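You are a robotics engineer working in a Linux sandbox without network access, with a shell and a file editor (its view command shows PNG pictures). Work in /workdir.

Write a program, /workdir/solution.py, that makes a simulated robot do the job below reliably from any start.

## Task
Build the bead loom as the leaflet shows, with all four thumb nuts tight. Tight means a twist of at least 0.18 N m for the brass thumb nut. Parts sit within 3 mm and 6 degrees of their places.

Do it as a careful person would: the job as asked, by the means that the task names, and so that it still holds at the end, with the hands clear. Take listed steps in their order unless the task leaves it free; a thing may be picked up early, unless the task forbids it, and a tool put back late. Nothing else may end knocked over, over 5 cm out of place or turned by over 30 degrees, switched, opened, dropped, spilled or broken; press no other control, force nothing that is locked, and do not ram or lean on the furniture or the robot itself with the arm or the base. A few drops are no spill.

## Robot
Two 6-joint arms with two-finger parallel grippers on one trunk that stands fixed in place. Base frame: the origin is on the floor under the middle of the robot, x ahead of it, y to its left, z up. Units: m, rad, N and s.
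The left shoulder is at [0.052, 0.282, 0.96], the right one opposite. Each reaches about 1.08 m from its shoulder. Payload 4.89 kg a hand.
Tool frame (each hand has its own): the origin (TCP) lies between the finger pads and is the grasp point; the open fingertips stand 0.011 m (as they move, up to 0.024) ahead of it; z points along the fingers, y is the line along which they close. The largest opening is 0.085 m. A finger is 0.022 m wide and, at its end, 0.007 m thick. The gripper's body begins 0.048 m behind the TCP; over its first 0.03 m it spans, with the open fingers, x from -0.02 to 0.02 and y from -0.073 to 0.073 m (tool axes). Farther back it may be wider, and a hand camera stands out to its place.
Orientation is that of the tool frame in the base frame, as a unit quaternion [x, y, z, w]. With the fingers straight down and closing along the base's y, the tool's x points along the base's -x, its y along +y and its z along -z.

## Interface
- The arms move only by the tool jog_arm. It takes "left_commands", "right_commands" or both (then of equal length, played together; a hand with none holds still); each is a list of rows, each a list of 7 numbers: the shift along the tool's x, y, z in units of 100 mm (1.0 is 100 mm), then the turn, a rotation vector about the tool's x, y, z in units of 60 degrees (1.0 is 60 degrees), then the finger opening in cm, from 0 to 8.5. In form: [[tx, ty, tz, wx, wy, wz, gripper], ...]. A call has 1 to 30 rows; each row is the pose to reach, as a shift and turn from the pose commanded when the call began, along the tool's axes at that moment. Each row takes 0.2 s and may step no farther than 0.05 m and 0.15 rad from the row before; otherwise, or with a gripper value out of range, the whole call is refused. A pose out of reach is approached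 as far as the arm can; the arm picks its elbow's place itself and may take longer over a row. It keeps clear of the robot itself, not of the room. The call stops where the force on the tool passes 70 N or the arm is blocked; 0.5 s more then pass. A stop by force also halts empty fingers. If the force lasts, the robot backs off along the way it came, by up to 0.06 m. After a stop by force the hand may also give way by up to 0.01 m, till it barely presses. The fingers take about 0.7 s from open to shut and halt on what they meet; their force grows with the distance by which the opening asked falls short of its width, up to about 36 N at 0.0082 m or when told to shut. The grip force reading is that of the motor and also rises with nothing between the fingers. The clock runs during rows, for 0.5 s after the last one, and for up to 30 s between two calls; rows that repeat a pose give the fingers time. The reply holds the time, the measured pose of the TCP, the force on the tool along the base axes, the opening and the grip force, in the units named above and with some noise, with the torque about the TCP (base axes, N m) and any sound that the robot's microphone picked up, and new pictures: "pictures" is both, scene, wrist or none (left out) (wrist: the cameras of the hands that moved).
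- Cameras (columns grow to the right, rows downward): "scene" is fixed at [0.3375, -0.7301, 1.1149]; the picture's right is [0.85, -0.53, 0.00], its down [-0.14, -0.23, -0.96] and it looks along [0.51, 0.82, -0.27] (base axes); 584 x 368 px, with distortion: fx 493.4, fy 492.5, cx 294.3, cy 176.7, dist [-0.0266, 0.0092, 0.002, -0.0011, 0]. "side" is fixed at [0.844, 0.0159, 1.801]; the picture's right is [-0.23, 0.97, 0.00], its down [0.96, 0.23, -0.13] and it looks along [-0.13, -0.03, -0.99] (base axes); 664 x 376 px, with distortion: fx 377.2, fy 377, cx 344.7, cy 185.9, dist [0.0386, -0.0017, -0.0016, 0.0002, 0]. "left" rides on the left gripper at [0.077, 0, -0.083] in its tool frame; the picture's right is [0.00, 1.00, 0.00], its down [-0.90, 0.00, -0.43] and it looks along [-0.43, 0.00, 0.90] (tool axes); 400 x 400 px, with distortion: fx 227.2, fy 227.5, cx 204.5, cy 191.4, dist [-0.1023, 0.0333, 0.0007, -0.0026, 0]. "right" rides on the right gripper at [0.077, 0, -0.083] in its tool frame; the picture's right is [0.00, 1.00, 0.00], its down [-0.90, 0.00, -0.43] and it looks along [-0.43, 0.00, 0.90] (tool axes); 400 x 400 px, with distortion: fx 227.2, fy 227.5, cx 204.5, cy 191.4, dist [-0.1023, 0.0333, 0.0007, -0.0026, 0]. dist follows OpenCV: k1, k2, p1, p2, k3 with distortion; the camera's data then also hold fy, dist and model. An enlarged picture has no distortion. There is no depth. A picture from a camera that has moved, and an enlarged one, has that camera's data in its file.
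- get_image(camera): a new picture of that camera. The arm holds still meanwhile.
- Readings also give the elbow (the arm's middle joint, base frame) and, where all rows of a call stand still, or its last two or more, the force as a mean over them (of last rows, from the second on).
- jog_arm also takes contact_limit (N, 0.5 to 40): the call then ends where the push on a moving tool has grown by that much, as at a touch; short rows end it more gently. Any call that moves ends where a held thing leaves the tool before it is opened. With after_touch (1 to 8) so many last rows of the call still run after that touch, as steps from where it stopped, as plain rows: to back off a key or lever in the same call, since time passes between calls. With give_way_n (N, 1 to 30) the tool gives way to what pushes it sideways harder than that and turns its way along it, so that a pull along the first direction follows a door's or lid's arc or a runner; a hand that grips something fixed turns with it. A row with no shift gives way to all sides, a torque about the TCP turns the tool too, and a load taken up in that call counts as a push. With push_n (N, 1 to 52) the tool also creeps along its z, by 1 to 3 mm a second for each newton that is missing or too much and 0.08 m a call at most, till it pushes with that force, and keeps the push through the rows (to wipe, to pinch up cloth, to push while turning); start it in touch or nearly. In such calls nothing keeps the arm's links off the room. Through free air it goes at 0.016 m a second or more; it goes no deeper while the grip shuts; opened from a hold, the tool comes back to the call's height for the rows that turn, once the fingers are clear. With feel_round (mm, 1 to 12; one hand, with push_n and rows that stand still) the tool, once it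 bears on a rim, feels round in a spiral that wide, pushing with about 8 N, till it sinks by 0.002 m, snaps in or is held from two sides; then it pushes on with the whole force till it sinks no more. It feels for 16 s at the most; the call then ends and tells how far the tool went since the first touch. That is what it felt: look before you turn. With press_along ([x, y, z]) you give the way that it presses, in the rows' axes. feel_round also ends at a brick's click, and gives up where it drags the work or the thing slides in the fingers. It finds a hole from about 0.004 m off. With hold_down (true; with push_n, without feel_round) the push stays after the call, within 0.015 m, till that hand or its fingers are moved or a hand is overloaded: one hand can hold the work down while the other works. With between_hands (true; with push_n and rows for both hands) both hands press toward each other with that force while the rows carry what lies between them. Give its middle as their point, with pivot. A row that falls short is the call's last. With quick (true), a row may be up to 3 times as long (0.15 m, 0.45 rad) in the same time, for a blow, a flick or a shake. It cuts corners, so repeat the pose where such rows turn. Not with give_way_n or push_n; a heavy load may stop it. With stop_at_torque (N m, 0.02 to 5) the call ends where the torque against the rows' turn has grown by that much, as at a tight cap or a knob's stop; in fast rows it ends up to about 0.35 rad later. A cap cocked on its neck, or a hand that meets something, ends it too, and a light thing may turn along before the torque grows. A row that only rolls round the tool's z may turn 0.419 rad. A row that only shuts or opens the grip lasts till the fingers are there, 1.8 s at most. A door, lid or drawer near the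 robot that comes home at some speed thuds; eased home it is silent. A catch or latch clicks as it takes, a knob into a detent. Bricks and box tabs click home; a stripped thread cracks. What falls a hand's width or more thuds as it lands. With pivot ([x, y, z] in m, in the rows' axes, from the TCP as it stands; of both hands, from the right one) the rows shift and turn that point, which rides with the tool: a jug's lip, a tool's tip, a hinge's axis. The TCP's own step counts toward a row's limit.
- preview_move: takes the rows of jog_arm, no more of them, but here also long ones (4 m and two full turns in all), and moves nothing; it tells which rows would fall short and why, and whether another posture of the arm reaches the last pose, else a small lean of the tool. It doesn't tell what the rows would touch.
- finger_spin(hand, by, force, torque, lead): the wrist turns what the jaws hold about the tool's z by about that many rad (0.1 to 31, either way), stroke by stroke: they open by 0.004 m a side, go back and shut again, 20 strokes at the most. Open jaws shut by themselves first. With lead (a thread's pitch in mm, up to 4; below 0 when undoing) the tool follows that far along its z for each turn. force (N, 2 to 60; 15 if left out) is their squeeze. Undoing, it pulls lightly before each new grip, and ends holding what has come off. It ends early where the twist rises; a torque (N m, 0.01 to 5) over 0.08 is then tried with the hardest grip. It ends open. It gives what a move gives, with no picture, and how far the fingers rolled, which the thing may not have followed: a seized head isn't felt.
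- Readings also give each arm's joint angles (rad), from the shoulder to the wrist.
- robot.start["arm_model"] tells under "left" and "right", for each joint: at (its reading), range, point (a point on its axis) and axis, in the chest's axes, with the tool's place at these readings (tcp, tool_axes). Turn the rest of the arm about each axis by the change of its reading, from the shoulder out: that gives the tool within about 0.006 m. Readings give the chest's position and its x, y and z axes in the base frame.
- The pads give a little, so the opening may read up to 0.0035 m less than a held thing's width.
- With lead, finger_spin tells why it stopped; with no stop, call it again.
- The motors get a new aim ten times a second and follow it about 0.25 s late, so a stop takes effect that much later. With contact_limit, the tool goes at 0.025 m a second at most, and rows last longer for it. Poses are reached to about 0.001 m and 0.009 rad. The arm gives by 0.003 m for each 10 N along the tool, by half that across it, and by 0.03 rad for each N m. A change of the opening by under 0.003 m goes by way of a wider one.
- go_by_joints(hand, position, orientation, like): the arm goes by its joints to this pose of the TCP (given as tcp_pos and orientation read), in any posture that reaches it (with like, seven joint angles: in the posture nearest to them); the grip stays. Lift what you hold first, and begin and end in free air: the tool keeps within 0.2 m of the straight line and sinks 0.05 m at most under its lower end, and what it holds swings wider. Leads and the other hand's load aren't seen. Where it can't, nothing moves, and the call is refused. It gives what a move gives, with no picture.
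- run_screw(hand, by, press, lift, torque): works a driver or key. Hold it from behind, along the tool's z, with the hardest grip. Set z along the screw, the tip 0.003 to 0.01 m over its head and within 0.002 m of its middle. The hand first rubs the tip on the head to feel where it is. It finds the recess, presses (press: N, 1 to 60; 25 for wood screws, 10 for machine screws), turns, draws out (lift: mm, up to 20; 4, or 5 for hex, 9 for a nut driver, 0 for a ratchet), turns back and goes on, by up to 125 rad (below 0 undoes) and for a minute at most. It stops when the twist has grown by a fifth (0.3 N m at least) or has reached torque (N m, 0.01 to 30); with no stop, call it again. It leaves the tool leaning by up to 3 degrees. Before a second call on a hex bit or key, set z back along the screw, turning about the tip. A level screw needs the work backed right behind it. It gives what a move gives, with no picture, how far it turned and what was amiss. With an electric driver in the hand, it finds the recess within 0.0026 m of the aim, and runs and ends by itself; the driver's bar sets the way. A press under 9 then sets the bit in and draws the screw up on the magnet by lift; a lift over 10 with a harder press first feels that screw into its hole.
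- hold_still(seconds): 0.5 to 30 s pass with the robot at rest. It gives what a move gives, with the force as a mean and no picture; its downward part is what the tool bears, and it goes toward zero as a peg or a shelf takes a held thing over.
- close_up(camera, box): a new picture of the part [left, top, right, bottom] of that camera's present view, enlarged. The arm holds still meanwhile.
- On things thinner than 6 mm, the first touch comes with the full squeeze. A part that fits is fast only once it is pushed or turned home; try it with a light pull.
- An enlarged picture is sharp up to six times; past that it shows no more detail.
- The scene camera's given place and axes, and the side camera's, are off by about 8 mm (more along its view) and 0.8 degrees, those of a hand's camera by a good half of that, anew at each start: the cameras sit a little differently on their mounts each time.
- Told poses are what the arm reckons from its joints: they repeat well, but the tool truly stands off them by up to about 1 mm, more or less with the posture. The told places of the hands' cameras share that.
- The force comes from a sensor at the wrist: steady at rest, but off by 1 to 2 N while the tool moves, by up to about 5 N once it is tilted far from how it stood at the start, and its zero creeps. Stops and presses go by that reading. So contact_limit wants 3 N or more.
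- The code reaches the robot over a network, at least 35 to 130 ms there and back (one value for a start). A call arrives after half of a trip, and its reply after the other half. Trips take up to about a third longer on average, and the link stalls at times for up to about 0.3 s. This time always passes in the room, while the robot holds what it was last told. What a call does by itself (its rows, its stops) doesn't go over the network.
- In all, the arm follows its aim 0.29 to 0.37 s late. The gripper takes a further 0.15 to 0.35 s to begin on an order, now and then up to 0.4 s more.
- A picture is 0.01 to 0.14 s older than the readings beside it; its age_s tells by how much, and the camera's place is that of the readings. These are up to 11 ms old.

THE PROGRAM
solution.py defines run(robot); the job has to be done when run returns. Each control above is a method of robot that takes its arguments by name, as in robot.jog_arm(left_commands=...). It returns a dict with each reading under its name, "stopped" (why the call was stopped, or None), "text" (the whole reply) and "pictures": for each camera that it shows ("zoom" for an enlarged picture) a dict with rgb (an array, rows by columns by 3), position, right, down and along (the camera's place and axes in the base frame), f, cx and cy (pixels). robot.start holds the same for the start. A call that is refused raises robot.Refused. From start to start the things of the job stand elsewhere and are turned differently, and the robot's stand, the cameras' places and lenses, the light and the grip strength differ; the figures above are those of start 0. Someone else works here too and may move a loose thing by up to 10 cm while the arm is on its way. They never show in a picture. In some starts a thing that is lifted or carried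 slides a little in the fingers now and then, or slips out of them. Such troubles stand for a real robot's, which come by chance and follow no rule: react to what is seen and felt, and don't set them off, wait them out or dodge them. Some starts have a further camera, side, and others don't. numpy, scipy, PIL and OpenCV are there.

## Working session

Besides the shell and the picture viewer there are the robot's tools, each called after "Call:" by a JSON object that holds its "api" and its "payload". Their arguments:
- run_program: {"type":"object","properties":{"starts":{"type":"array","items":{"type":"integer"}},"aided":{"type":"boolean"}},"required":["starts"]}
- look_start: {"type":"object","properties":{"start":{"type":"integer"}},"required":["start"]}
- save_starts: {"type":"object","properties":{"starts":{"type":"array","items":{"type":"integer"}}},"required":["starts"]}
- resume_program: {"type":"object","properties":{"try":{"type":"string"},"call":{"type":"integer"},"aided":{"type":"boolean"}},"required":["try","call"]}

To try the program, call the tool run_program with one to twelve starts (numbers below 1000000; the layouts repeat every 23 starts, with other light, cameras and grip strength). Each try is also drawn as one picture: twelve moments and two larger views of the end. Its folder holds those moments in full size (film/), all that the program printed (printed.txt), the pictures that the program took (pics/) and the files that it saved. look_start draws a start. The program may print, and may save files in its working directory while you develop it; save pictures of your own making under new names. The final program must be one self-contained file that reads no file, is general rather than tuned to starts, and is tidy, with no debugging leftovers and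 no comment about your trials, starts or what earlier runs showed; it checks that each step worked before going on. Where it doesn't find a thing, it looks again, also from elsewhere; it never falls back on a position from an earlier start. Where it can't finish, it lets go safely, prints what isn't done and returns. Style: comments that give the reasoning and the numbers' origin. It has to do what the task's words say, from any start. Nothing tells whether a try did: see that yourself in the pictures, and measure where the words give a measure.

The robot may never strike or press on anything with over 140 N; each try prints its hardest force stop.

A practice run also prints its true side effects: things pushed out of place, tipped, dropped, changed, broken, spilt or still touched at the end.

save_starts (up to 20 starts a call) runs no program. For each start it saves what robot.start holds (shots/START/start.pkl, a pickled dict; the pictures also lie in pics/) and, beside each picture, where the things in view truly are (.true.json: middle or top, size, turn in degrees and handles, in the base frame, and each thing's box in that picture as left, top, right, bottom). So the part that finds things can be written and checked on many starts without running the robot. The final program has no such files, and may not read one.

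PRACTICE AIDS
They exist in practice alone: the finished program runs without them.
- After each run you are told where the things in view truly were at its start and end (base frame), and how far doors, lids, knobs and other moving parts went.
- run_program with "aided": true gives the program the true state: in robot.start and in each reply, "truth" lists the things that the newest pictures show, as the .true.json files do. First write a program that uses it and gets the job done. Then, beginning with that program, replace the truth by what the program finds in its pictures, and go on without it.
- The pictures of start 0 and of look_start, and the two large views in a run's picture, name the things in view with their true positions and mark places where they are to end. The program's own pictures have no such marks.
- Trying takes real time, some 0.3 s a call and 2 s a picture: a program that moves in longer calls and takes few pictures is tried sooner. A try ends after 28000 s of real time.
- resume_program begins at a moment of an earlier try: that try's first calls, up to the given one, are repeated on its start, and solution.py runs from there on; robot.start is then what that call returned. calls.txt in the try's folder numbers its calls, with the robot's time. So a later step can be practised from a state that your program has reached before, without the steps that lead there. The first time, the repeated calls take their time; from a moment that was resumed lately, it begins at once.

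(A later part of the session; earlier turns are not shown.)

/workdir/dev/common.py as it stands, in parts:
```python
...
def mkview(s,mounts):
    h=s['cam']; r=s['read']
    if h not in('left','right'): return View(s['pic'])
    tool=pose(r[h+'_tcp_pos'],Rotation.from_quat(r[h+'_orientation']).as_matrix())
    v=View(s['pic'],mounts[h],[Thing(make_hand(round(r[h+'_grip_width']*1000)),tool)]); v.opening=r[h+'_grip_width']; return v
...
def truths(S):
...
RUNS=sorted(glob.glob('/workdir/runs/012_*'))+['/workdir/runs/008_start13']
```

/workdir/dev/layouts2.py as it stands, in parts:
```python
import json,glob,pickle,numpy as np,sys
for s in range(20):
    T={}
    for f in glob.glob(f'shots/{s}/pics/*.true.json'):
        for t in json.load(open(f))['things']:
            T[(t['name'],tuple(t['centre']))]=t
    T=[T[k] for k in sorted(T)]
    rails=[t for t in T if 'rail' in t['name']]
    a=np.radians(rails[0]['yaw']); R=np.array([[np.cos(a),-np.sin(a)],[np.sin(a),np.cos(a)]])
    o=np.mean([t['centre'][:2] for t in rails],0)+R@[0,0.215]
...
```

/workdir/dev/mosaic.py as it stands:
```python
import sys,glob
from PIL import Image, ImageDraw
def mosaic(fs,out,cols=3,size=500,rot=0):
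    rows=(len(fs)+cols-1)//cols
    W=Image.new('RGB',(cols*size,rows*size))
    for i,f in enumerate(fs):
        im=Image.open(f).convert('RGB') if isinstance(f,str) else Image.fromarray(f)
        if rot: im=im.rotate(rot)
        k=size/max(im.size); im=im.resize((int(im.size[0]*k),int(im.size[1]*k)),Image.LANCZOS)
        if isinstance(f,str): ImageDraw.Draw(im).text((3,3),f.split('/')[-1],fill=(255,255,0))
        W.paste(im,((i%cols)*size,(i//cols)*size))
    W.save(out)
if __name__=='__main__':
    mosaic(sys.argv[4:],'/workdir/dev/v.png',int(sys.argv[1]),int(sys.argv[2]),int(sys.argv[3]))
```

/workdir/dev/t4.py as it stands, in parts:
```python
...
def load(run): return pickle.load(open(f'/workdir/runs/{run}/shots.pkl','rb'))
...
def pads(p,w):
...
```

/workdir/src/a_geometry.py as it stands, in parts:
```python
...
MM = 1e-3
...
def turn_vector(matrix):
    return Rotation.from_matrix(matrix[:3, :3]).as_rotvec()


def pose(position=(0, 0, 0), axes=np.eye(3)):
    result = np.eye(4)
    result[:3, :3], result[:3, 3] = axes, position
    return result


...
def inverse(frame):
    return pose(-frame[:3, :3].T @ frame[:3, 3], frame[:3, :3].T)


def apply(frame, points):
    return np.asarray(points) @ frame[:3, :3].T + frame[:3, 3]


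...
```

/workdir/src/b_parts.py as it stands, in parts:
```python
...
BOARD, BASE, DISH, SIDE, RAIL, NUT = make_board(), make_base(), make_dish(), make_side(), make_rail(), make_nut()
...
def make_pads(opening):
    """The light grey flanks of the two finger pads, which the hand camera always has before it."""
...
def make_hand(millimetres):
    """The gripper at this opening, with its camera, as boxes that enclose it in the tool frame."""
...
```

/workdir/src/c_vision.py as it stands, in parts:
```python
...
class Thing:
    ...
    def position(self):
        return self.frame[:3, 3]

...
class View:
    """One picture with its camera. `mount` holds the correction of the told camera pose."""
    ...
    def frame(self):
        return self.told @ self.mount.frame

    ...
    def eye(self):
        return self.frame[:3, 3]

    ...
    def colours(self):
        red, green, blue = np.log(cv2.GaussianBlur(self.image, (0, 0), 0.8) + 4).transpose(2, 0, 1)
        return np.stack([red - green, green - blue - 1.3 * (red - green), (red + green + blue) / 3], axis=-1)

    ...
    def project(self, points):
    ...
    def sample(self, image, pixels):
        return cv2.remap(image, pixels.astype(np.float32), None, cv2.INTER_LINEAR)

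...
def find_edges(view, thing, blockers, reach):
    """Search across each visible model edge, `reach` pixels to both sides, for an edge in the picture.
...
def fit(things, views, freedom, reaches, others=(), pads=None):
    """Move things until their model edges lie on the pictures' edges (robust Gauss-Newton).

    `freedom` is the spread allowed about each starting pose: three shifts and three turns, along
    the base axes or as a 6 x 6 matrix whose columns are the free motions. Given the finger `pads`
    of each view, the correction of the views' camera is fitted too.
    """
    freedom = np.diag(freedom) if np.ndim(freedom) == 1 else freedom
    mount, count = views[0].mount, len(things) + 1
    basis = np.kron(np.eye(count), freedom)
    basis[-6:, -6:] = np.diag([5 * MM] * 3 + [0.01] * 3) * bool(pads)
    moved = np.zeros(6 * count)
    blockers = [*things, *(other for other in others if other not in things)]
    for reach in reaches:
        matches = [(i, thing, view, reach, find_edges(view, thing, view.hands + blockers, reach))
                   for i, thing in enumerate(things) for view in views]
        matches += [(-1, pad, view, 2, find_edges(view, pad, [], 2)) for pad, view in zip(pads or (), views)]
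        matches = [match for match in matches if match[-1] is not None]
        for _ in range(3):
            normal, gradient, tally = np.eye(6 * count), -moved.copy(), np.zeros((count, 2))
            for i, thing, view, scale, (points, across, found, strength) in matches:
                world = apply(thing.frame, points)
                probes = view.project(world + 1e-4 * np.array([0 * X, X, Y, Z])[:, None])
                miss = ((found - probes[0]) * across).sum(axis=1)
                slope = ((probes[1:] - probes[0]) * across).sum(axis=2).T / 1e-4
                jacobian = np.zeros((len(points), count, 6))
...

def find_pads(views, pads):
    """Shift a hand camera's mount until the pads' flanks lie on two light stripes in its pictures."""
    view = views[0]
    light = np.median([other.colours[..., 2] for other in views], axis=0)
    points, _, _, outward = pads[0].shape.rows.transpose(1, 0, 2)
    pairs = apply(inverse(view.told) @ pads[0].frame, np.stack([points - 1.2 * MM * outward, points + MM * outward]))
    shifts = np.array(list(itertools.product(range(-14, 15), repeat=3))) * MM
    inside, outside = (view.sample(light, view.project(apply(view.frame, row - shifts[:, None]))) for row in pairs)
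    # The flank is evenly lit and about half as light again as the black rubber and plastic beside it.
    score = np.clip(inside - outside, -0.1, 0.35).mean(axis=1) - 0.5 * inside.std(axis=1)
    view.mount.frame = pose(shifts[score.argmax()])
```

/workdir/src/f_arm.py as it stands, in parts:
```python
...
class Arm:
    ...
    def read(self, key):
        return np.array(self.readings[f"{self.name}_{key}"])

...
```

View /workdir/dev/v.png

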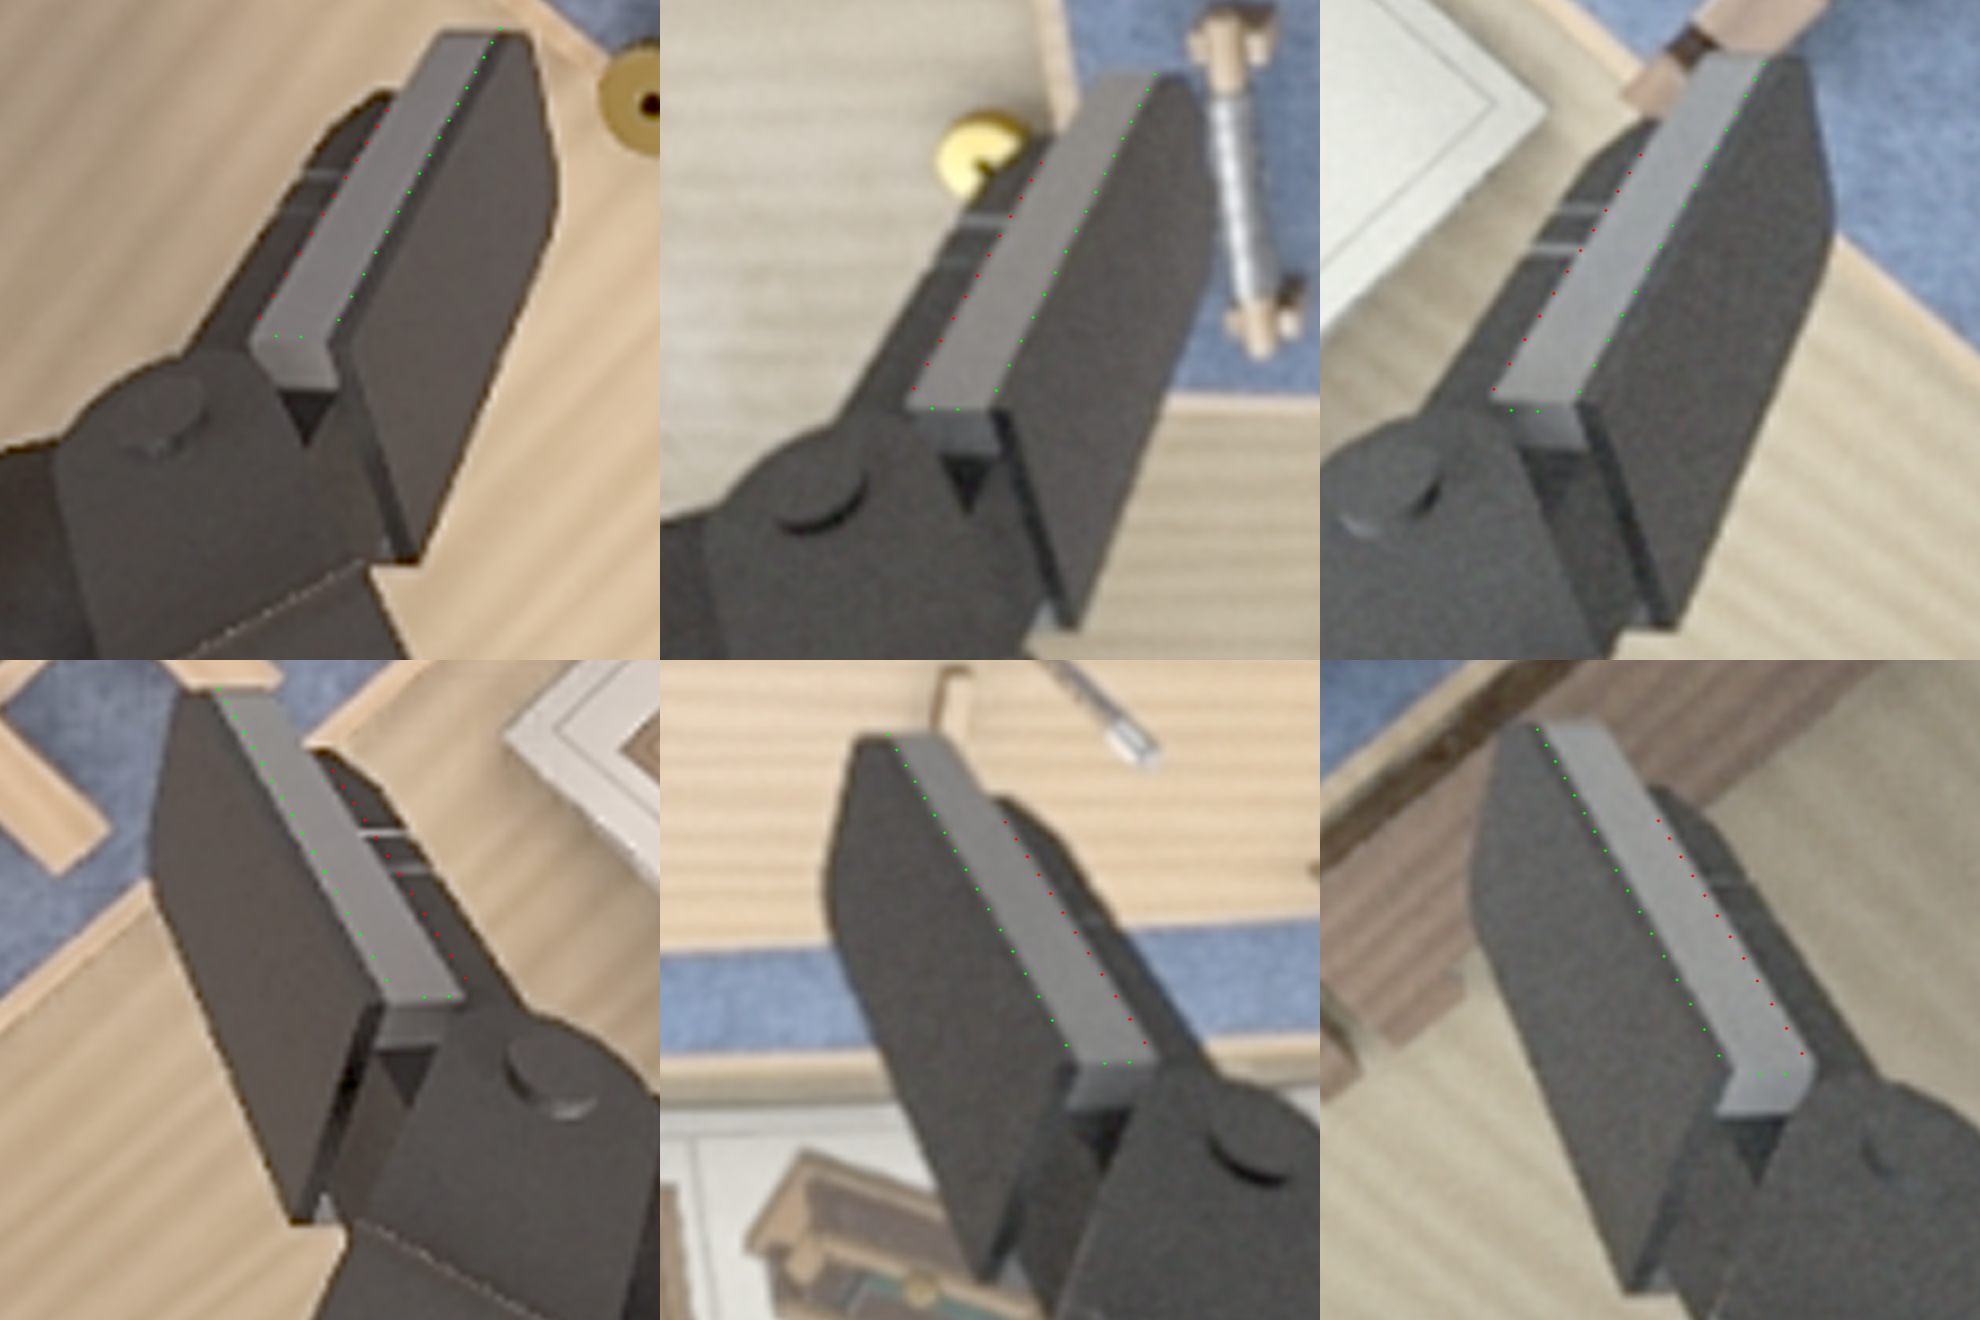

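```bash
cd /workdir && python3 - <<'E'
s=open('src/c_vision.py').read()
s=s.replace('''Given the finger `pads`
    of each view, the correction of the views' camera is fitted too.''','''Given `pads`, a view
    and the finger pads in it, the correction of the views' camera is fitted too.''')
s=s.replace('''        matches += [(-1, pad, view, 2, find_edges(view, pad, [], 2)) for pad, view in zip(pads or (), views)]
''','''        if pads:
            matches += 4 * [(-1, pads[1], pads[0], 2, find_edges(*pads, [], 2))]
''')
a=s.index('def find_pads')
s=s[:a]+'''def find_pads(view, pads):
    """Shift a hand camera's mount until the pads' flanks lie on two light stripes in its picture."""
    light = np.ascontiguousarray(view.colours[..., 2])
    points, _, _, outward = pads.shape.rows.transpose(1, 0, 2)
    pairs = apply(inverse(view.told) @ pads.frame, np.stack([points - 1.2 * MM * outward, points + MM * outward]))
    shifts = np.array(list(itertools.product(range(-14, 15), repeat=3))) * MM
    inside, outside = (view.sample(light, view.project(apply(view.frame, row - shifts[:, None]))) for row in pairs)
    # The flank is evenly lit and about half as light again as the black rubber and plastic beside it.
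    score = np.clip(inside - outside, -0.1, 0.35).mean(axis=1) - 0.5 * inside.std(axis=1)
    view.mount.frame = pose(shifts[score.argmax()])
'''
open('src/c_vision.py','w').write(s)
s=open('dev/common.py').read()
s+='''
import json
def startview(r,h,mount):
    j=json.load(open(f'{r}/pics/000_{h}.json')); j['rgb']=cv2.imread(f'{r}/pics/000_{h}.png')[...,::-1]
    st=pickle.load(open('/workdir/shots/%s/start.pkl'%r.split('start')[-1],'rb'))
    if h not in('left','right'): return View(st['pictures'][h])
    tool=pose(st[h+'_tcp_pos'],Rotation.from_quat(st[h+'_orientation']).as_matrix())
    return View(st['pictures'][h],mount,[Thing(make_hand(85),tool)])
'''
open('dev/common.py','w').write(s)
E
cd dev && cat > t8.py <<'E'
from common import *
ims=[];D=[]
for r in RUNS:
    S=pickle.load(open(r+'/shots.pkl','rb'))
    for h in('left','right'):
        mounts={h:Thing(None,np.eye(4))}
        V=[mkview(s,mounts) for s in S if s['cam']==h]
        if not V: continue
        board,T=truths(S); M=mounts[h]
        v0=startview(r,h,M); pads=(v0,Thing(make_pads(0.085),v0.hands[0].frame))
        t0=time.time(); find_pads(*pads); c=M.position*1000
        fit([board],V,[0.01,0.01,0.01,1e-4,1e-4,0.02],[10,6,3,2],others=T,pads=pads)
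        m1=M.frame.copy(); z1=board.position[2]
        use=[t for t in T if t.shape in(BASE,RAIL,SIDE) and t.tilt<5]
        fit([board]+use,V,[0.003,0.003,0.003,1e-4,1e-4,0.02],[3,2,1.5],others=T,pads=pads)
        t1=time.time()
        _,T0=truths(S); e=np.array([t.position-o.position for t,o in zip(T,T0) if t in use and t.support>0.7])
        pts,ac,fd,st=find_edges(*pads,[],2); miss=((fd-v0.project(apply(pads[1].frame,pts)))*ac).sum(1)
        print(r[-7:],h[0],c,m1[:3,3]*1000,np.degrees(turn_vector(m1)),'z %.1f'%(z1*1000),'|',M.position*1000,np.degrees(turn_vector(M.frame)),'z %.1f'%(board.position[2]*1000),'sup %.2f %.2f'%(M.support,board.support),'err',e.mean(0)*1000,np.array([np.median(miss[a:b]) for a,b in((0,17),(17,29),(29,31),(31,48),(48,60),(60,62))]).round(1))
        D.append([*M.position*1000,*np.degrees(turn_vector(M.frame)),board.position[2]*1000,*e.mean(0)*1000])
print(np.mean(D,0),np.std(D,0))
E
python3 t8.py
```

```text
_start1 l [-1.  0. -7.] [-1.19  0.57 -6.79] [0.1  0.23 0.07] z 750.0 | [-0.98  0.62 -6.86] [0.16 0.16 0.11] z 749.9 sup 1.00 0.99 err [ 0.65 -0.01  0.21] [-0.2  0.3  0.1  0.3 -0.1 -0.2]
_start1 r [-1.  2. -6.] [ 0.41  2.25 -5.42] [ 0.1  -0.66 -0.05] z 748.8 | [ 0.18  2.1  -5.49] [ 0.14 -0.6  -0.07] z 748.7 sup 1.00 0.99 err [-1.5  -0.47 -1.1 ] [-0.7 -0.2  0.3  0.3 -0.2 -0.8]
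start11 l [ 4.  2. -4.] [ 4.02  2.04 -4.22] [-0.01  0.07  0.45] z 748.9 | [ 4.11  2.04 -4.31] [0.05 0.06 0.47] z 748.8 sup 0.98 0.99 err [-0.15 -0.88 -0.78] [-0.3  0.1  0.2  0.5 -0.1 -0.1]
start11 r [5. 1. 5.] [4.77 1.37 5.49] [-0.25  0.07 -0.16] z 749.3 | [4.54 1.41 5.39] [-0.26  0.17 -0.15] z 749.4 sup 0.95 0.99 err [ 0.05 -1.08  0.24] [-0.4  0.1 -0.1  0.  -0.3  0.5]
start17 l [ 0. -4. -1.] [ 0.4  -2.67 -1.71] [0.66 0.   0.01] z 748.9 | [ 0.51 -2.6  -1.78] [ 0.77 -0.04  0.03] z 748.6 sup 1.00 0.98 err [-0.42 -1.58 -0.9 ] [-0.3  0.1  0.3  0.4  0.  -0.5]
start17 r [-2.  0. -3.] [-1.32 -0.05 -2.74] [-0.33 -0.43 -0.42] z 749.4 | [-1.43 -0.09 -2.74] [-0.37 -0.39 -0.42] z 749.5 sup 1.00 0.99 err [ 0.59 -1.55  0.03] [-0.3  0.2 -0.3  0.  -0.3 -0.3]
_start2 l [-2.  1.  1.] [-1.85  0.88  0.54] [-0.19 -0.15 -0.3 ] z 749.0 | [-1.62  0.96  0.57] [-0.17 -0.2  -0.32] z 749.0 sup 0.97 0.99 err [ 0.46  0.31 -0.47] [ 0.3  0.9 -0.1  0.5 -0.1  0.1]
_start5 l [ 0.  6. -4.] [ 0.33  5.57 -3.11] [-0.22 -0.03  0.03] z 750.2 | [ 0.4   5.61 -3.06] [-0.2  -0.05  0.03] z 750.1 sup 1.00 1.00 err [ 0.25 -0.47  0.45] [-0.1  0.5  0.1  0.2 -0.3  0. ]
_start5 r [ 0. -3. -6.] [-0.95 -2.61 -6.56] [-0.06  0.33 -0.03] z 748.7 | [-0.88 -2.79 -6.38] [-0.    0.34 -0.04] z 748.3 sup 0.98 0.97 err [-1.01  1.05 -0.72] [-0.2  0.3  1.   0.6  0.1 -0.1]
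_start7 l [ 1. -4. -1.] [ 1.3  -3.09 -1.43] [ 0.13  0.03 -0.05] z 749.4 | [ 1.01 -3.07 -1.5 ] [ 0.17  0.12 -0.06] z 749.2 sup 1.00 0.99 err [ 0.79 -0.48 -0.41] [-0.5  0.1  0.1  0.1 -0.4  0. ]
_start7 r [ 2. -4. -4.] [ 1.26 -3.49 -5.44] [ 0.37  0.09 -0.32] z 749.8 | [ 1.   -3.45 -5.49] [ 0.36  0.19 -0.32] z 749.8 sup 1.00 0.98 err [ 0.63 -1.49  0.03] [-0.3  0.2 -0.1  0.  -0.4  0.2]
_start9 l [ 0. -1.  0.] [-0.88 -1.09  0.06] [-0.38  0.2  -0.48] z 749.4 | [-0.9  -1.03  0.03] [-0.35  0.2  -0.49] z 749.3 sup 1.00 0.99 err [ 0.1  -0.95 -0.3 ] [-0.2  0.4  0.1  0.3 -0.3  0.3]
_start9 r [-2. -5. -6.] [-1.58 -4.13 -6.37] [0.15 0.21 0.21] z 749.1 | [-1.56 -4.13 -6.18] [0.08 0.22 0.22] z 749.2 sup 1.00 0.98 err [ 0.75 -0.19 -0.04] [ 0.   0.6 -0.1  0.  -0.5  0.3]
start13 l [ 2. -2. -1.] [ 2.3  -1.79 -1.1 ] [ 0.03 -0.06 -0.19] z 749.9 | [ 2.28 -1.78 -1.15] [ 0.05 -0.06 -0.19] z 749.9 sup 1.00 0.98 err [ 0.65 -1.42 -0.19] [-0.3  0.4 -0.   0.2 -0.4 -0.2]
start13 r [-3. -4. -3.] [-4.43 -4.26 -4.01] [-0.21  0.45 -0.28] z 750.2 | [-4.4  -4.45 -3.82] [-0.4   0.45 -0.29] z 751.1 sup 1.00 0.93 err [ 2.02 -0.52  0.92] [ 0.1  0.6 -0.1 -0.  -0.4  0.2]
[  0.15  -0.71  -2.85   0.     0.04  -0.1  749.39   0.26  -0.65  -0.2 ] [2.22 2.74 3.17 0.3  0.27 0.25 0.68 0.8  0.72 0.53]
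```

```bash
cd /workdir; ls; ls src dev runs; wc -l src/* dev/*; cat src/a_geometry.py src/b_parts.py
```

```text
__pycache__
dev
pics
runs
shots
solution.py
src
start0
dev:
build.sh
colours.pkl
colours.py
common.py
layouts.py
layouts.txt
layouts2.py
lib0.py
lib1.py
mosaic.py
scenes.png
sides.png
t1.py
t2.py
t3.py
t4.py
t5.py
t6.py
t7.py
t8.py
t9.py
v.png
v2.png
x_proto.py
x_proto2.py
x_proto3.py
x_survey.py

runs:
002_start0
003_start0
004_start0
005_start18
006_start18
007_start0
007_start15
008_start13
008_start2
009_start18
010_start18
011_start18
012_start1
012_start11
012_start17
012_start2
012_start5
012_start7
012_start9

src:
a_geometry.py
b_parts.py
c_vision.py
f_arm.py
     165 src/a_geometry.py
     132 src/b_parts.py
     198 src/c_vision.py
     130 src/f_arm.py
       3 dev/build.sh
    1103 dev/colours.pkl
      61 dev/colours.py
      51 dev/common.py
      11 dev/layouts.py
     313 dev/layouts.txt
      18 dev/layouts2.py
      48 dev/lib0.py
      62 dev/lib1.py
      14 dev/mosaic.py
   15086 dev/scenes.png
   13878 dev/sides.png
      19 dev/t1.py
      66 dev/t2.py
      26 dev/t3.py
     104 dev/t4.py
      13 dev/t5.py
      12 dev/t6.py
      10 dev/t7.py
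      21 dev/t8.py
      16 dev/t9.py
    6906 dev/v.png
   11588 dev/v2.png
     102 dev/x_proto.py
      79 dev/x_proto2.py
     112 dev/x_proto3.py
      25 dev/x_survey.py
   50372 total
import itertools
from functools import cached_property, lru_cache

import cv2
import numpy as np
from scipy.spatial.transform import Rotation

MM = 1e-3
X, Y, Z = np.eye(3)


# ---------------------------------------------------------------- rigid poses
def turn(vector):
    return Rotation.from_rotvec(vector).as_matrix()


def turn_vector(matrix):
    return Rotation.from_matrix(matrix[:3, :3]).as_rotvec()


def pose(position=(0, 0, 0), axes=np.eye(3)):
    result = np.eye(4)
    result[:3, :3], result[:3, 3] = axes, position
    return result


def shift(x=0.0, y=0.0, z=0.0):
    return pose((x, y, z))


def spin(axis, angle):
    return pose(axes=turn(np.asarray(axis) * angle))


def inverse(frame):
    return pose(-frame[:3, :3].T @ frame[:3, 3], frame[:3, :3].T)


def apply(frame, points):
    return np.asarray(points) @ frame[:3, :3].T + frame[:3, 3]


def unit(vector):
    return vector / np.maximum(np.linalg.norm(vector, axis=-1, keepdims=True), 1e-12)


def angle_between(a, b):
    return float(np.arccos(np.clip(unit(a) @ unit(b), -1, 1)))


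def heading(vector):
    return float(np.arctan2(vector[1], vector[0]))


def turn_between(a, b):
    """The shortest turn that takes direction a to direction b."""
    return turn(unit(np.cross(a, b)) * angle_between(a, b))


def box_distance(points, boxes):
    """Distance of each point from the nearest of some (low, high) boxes; below 0 inside."""
    outside = np.maximum(boxes[:, 0] - points[:, None], points[:, None] - boxes[:, 1])
    distance = np.linalg.norm(np.maximum(outside, 0), axis=2) + np.minimum(outside.max(axis=2), 0)
    return distance.min(axis=1)


def sight_blocked(points, eye, boxes):
    """Whether the line from each point to the eye passes through one of the boxes."""
    way = eye - points
    way = np.where(np.abs(way) < 1e-9, 1e-9, way)[:, None]
    a, b = (boxes[:, 0] - points[:, None]) / way, (boxes[:, 1] - points[:, None]) / way
    enter, leave = np.minimum(a, b).max(axis=2), np.maximum(a, b).min(axis=2)
    return ((np.maximum(enter, 0) < leave) & (enter < 1)).any(axis=1)


# ---------------------------------------------------------------- part models
class Shape:
    """A part as solid boxes (for sight and clearance) and as edges (for fitting to pictures).

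    It is described in mm, x along its length and z up, and kept in m.
    """

    def __init__(self, name, material, spacing, rounding=0.0):
        self.name, self.material, self.spacing, self.rounding = name, material, spacing, rounding * MM
        self.solids, self.cores, self.rows, self.rods = [], [], [], []

    def steps(self, length, least=2):
        count = max(least, int(round(length / self.spacing)))
        return (np.arange(count) + 0.5) / count

    def edge(self, a, b, normal, other_normal):
        a, b = np.array(a, float), np.array(b, float)
        for t in self.steps(np.linalg.norm(b - a)):
            self.rows.append([(a + t * (b - a)) * MM, unit(b - a), normal, other_normal])

    def circle(self, centre, axis, radius, hole=False):
        first = unit(np.cross(axis, Y))
        second = np.cross(axis, first)
        for angle in 2 * np.pi * self.steps(2 * np.pi * radius, least=12):
            out = np.cos(angle) * first + np.sin(angle) * second
            self.rows.append([(centre + radius * out) * MM, np.cross(axis, out), axis, axis if hole else out])

    def solid(self, low, high):
        self.solids.append(np.array([low, high]) * MM)
        self.cores.append((np.array([low, high]) + [[0.8], [-0.8]]) * MM)

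    def outline(self, low, high, bottom=True):
        for along, first, second in ((0, 1, 2), (1, 0, 2), (2, 0, 1)):
            for i, j in itertools.product((0, 1), repeat=2):
                if second == 2 and j == 0 and not bottom:
                    continue
                a, b = np.array(low, float), np.array(high, float)
                a[first] = b[first] = (low, high)[i][first]
                a[second] = b[second] = (low, high)[j][second]
                self.edge(a, b, (2 * i - 1) * np.eye(3)[first], (2 * j - 1) * np.eye(3)[second])

    def block(self, low, high, bottom=True):
        self.solid(low, high)
        self.outline(low, high, bottom)

    def rod(self, centre, axis, radius, length):
        centre, half = np.array(centre, float), axis * length / 2
        across = (1 - np.abs(axis)) * radius
        self.solids.append(np.array([centre - half - across, centre + half + across]) * MM)
        self.cores.append(np.array([centre - 0.97 * half - 0.7 * across, centre + 0.97 * half + 0.7 * across]) * MM)
        for t in self.steps(length):
            self.rods.append([(centre + (2 * t - 1) * half) * MM, axis, radius * MM * np.ones(3)])

    def finish(self):
        self.solids, self.cores = np.array(self.solids), np.array(self.cores)
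        self.rows, self.rods = np.array(self.rows, float), np.array(self.rods, float).reshape(-1, 3, 3)
        self.low, self.high = self.solids[:, 0].min(axis=0), self.solids[:, 1].max(axis=0)
        skin = []
        for low, high in self.solids:
            ticks = [np.linspace(a, b, int(np.ceil((b - a) / (6 * MM))) + 1) for a, b in zip(low, high)]
            grid = np.stack(np.meshgrid(*ticks), axis=-1).reshape(-1, 3)
            skin.append(grid[((grid == low) | (grid == high)).any(axis=1)])
        self.skin = np.concatenate(skin)
        return self

    def edges_from(self, eye):
        """Points, tangents and outward normals of the edges that face an eye, in the part's frame.

        The normal is zero for an edge that is not on the outline.
        """
        points, tangents, first, second = self.rows.transpose(1, 0, 2)
        sight = unit(eye - points)
        a, b = (first * sight).sum(axis=1), (second * sight).sum(axis=1)
        rim = (np.minimum(a, b) < 0.03)[:, None]
        # A rounded edge shows its outline where the line of sight grazes the rounding.
        corner = (first + second) * (np.abs((first * second).sum(axis=1)) < 0.1)[:, None]
        grazed = unit(np.cross(tangents, sight))
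        grazed *= np.sign((grazed * (first + second)).sum(axis=1))[:, None]
        outward = grazed * rim
        points = points + self.rounding * (np.where(rim, grazed, unit(corner)) * corner.any(axis=1)[:, None] - corner)
        found = [np.stack([points, tangents, outward])[:, np.maximum(a, b) > 0.08]]
        if len(self.rods):
            centres, axes, radii = self.rods.transpose(1, 0, 2)
            sight = eye - centres
            sight -= axes * (sight * axes).sum(axis=1, keepdims=True)
            sine = np.minimum(radii / np.linalg.norm(sight, axis=1, keepdims=True), 1)
            for sign in (1, -1):
                out = unit(sight) * sine + sign * np.cross(axes, unit(sight)) * np.sqrt(1 - sine ** 2)
                found.append(np.stack([centres + radii * out, axes, out])[:, sine[:, 0] < 0.5])
        return np.concatenate(found, axis=1)


# All sizes are in mm, measured in enlarged pictures of the kit and in the leaflet's plan view.
STUDS = [(x, y) for y in (-40, 40) for x in (-50, 50)]
PLATE, STUD_TOP, SIDE_HEIGHT, RAIL_HEIGHT, NUT_HEIGHT = 15.8, 83.2, 50, 9, 14
ROLLER_NOTCH, COIL_NOTCH = (112, 31), (80, 10)  # distance from the middle, depth
PIN_RADIUS = 4


def make_board():
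    shape = Shape("board", "felt", 12)
    shape.solid((-165, -360, -10), (165, 360, 0))
    for sign in (-1, 1):  # the felt's border within the wooden frame
        shape.edge((157 * sign, -351.7, 0), (157 * sign, 351.7, 0), Z, Z)
        shape.edge((-157, 351.7 * sign, 0), (157, 351.7 * sign, 0), Z, Z)
    return shape.finish()


def make_base():
    shape = Shape("base", "wood", 6)
    shape.block((-139.2, -56.4, 3), (139.2, 56.4, PLATE))  # to the middle of its rounded edges
    for sign in (-1, 1):
        shape.block((60 * sign - 3.4, -25.6, PLATE), (60 * sign + 3.4, 25.6, PLATE + 7), bottom=False)
    for x, y in STUDS:
        shape.rod((x, y, (PLATE + STUD_TOP - 1.5) / 2), Z, 2.9, STUD_TOP - 1.5 - PLATE)
        shape.circle(np.array([x, y, STUD_TOP]), Z, 1.8, hole=True)
    return shape.finish()


def make_dish():
    shape = Shape("dish", "teal", 5)
    shape.outline((-55, -28, -9), (55, 28, 9))
    shape.solid((-55, -28, -9), (55, 28, -6))
    for sign in (-1, 1):
        shape.solid((-55, 26.75 * sign - 1.25, -9), (55, 26.75 * sign + 1.25, 9))
        shape.solid((53.75 * sign - 1.25, -28, -9), (53.75 * sign + 1.25, 28, 9))
        shape.edge((-52.5, 25.5 * sign, 9), (52.5, 25.5 * sign, 9), Z, Z)
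        shape.edge((52.5 * sign, -25.5, 9), (52.5 * sign, 25.5, 9), Z, Z)
    return shape.finish()


def make_side():
    shape = Shape("side", "dark", 5)
    top = SIDE_HEIGHT / 2
    half = [(0, top)]
    for middle, depth in (COIL_NOTCH, ROLLER_NOTCH):
        half += [(middle - 6.2, top), (middle - 5, top - 1.2), (middle - 5, top - depth),
                 (middle + 5, top - depth), (middle + 5, top - 1.2), (middle + 6.2, top)]
    half += [(130, top), (130, -top)]
    profile = np.array([(-x, z) for x, z in half[:0:-1]] + half[1:], float)
    corners = np.insert(profile, 1, 0, axis=1)
    ways = unit(np.roll(corners, -1, axis=0) - corners)
    normals = np.cross(ways, Y)
    for i, corner in enumerate(corners):
        following = corners[(i + 1) % len(corners)]
        if np.linalg.norm(following - corner) > 4:
            for sign in (-1, 1):
                shape.edge(corner + 8 * sign * Y, following + 8 * sign * Y, normals[i], sign * Y)
        if ways[i] @ normals[i - 1] < 0:
            shape.edge(corner - 8 * Y, corner + 8 * Y, normals[i - 1], normals[i])
    for sign in (-1, 1):
        for a, b, depth in ((0, 75, 0), (75, 85, COIL_NOTCH[1]), (85, 107, 0), (107, 117, ROLLER_NOTCH[1]),
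                            (117, 130, 0)):
            shape.solid((min(a * sign, b * sign), -8, -top), (max(a * sign, b * sign), 8, top - depth))
        for face in (-1, 1):
            shape.circle(np.array([50 * sign, 0, face * top]), face * Z, 3.5, hole=True)
    return shape.finish()


def make_rail():
    shape = Shape("rail", "wood", 5)
    shape.block((-130, -8, -RAIL_HEIGHT / 2), (130, 8, RAIL_HEIGHT / 2))
    for sign, face in itertools.product((-1, 1), repeat=2):
        shape.circle(np.array([50 * sign, 0, face * RAIL_HEIGHT / 2]), face * Z, 3.5, hole=True)
    return shape.finish()


def make_bar(name, material, radius):
    shape = Shape(name, material, 3)
    shape.rod((0, 0, 0), X, radius, 60)
    for sign in (-1, 1):
        shape.rod((40 * sign, 0, 0), X, PIN_RADIUS, 20)
        shape.circle(30.0 * sign * X, sign * X, radius)
        shape.circle(50.0 * sign * X, sign * X, PIN_RADIUS)
    return shape.finish()


def make_nut():
    shape = Shape("nut", "brass", 3)
    shape.rod((0, 0, 0), Z, 12.8, NUT_HEIGHT)
    for face in (-1, 1):
        shape.circle(face * NUT_HEIGHT / 2 * Z, face * Z, 12.6)
        shape.circle(face * NUT_HEIGHT / 2 * Z, face * Z, 3.4, hole=True)
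    return shape.finish()


BOARD, BASE, DISH, SIDE, RAIL, NUT = make_board(), make_base(), make_dish(), make_side(), make_rail(), make_nut()
ROLLER, COIL = make_bar("roller", "wood", 11), make_bar("coil bar", "steel", 6.5)


def fingertip(opening):
    """How far the fingertips stand ahead of the TCP: they swing on 57 mm links, 11 to 24 mm."""
    return 11 * MM + 53 * MM * (np.sqrt(1 - (opening / (114.3 * MM) - 0.087) ** 2) - 0.755)


def make_pads(opening):
    """The light grey flanks of the two finger pads, which the hand camera always has before it."""
    shape = Shape("pads", "black", 2)
    gap, tip = opening / 2 / MM, fingertip(opening) / MM
    for sign in (-1, 1):
        inner, outer = sign * (gap + 1.4), sign * (gap + 6.6)
        shape.edge((11, inner, tip - 37), (11, inner, tip - 3), X, -sign * Y)
        shape.edge((11, outer, tip - 37), (11, outer, tip - 14), X, sign * Y)
        shape.edge((11, inner + sign, tip - 37.5), (11, outer - sign, tip - 37.5), X, -Z)
        shape.solid((-11, min(inner, outer), tip - 37.5), (10, max(inner, outer), tip))
    return shape.finish()


@lru_cache(maxsize=None)
def make_hand(millimetres):
    """The gripper at this opening, with its camera, as boxes that enclose it in the tool frame."""
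    shape = Shape("hand", "black", 6)
    gap, tip = millimetres / 2, fingertip(millimetres * MM) / MM
    shape.solid((-38, -45, -150), (38, 45, -70))
    shape.solid((-20, -73, -110), (20, 73, -56))
    for x, inner, outer, back, front in ((11, gap, gap + 7, tip - 38, tip),  # pad
                                         (9, gap, gap + 14, tip - 38, tip - 10),  # its backing
                                         (14, gap + 2, gap + 22, tip - 70, tip - 36),  # finger
                                         (20, gap + 8, min(gap + 45, 73), -70, tip - 54)):  # knuckle
        shape.solid((-x, inner, back), (x, outer, front))
        shape.solid((-x, -outer, back), (x, -inner, front))
    return shape.finish()
```

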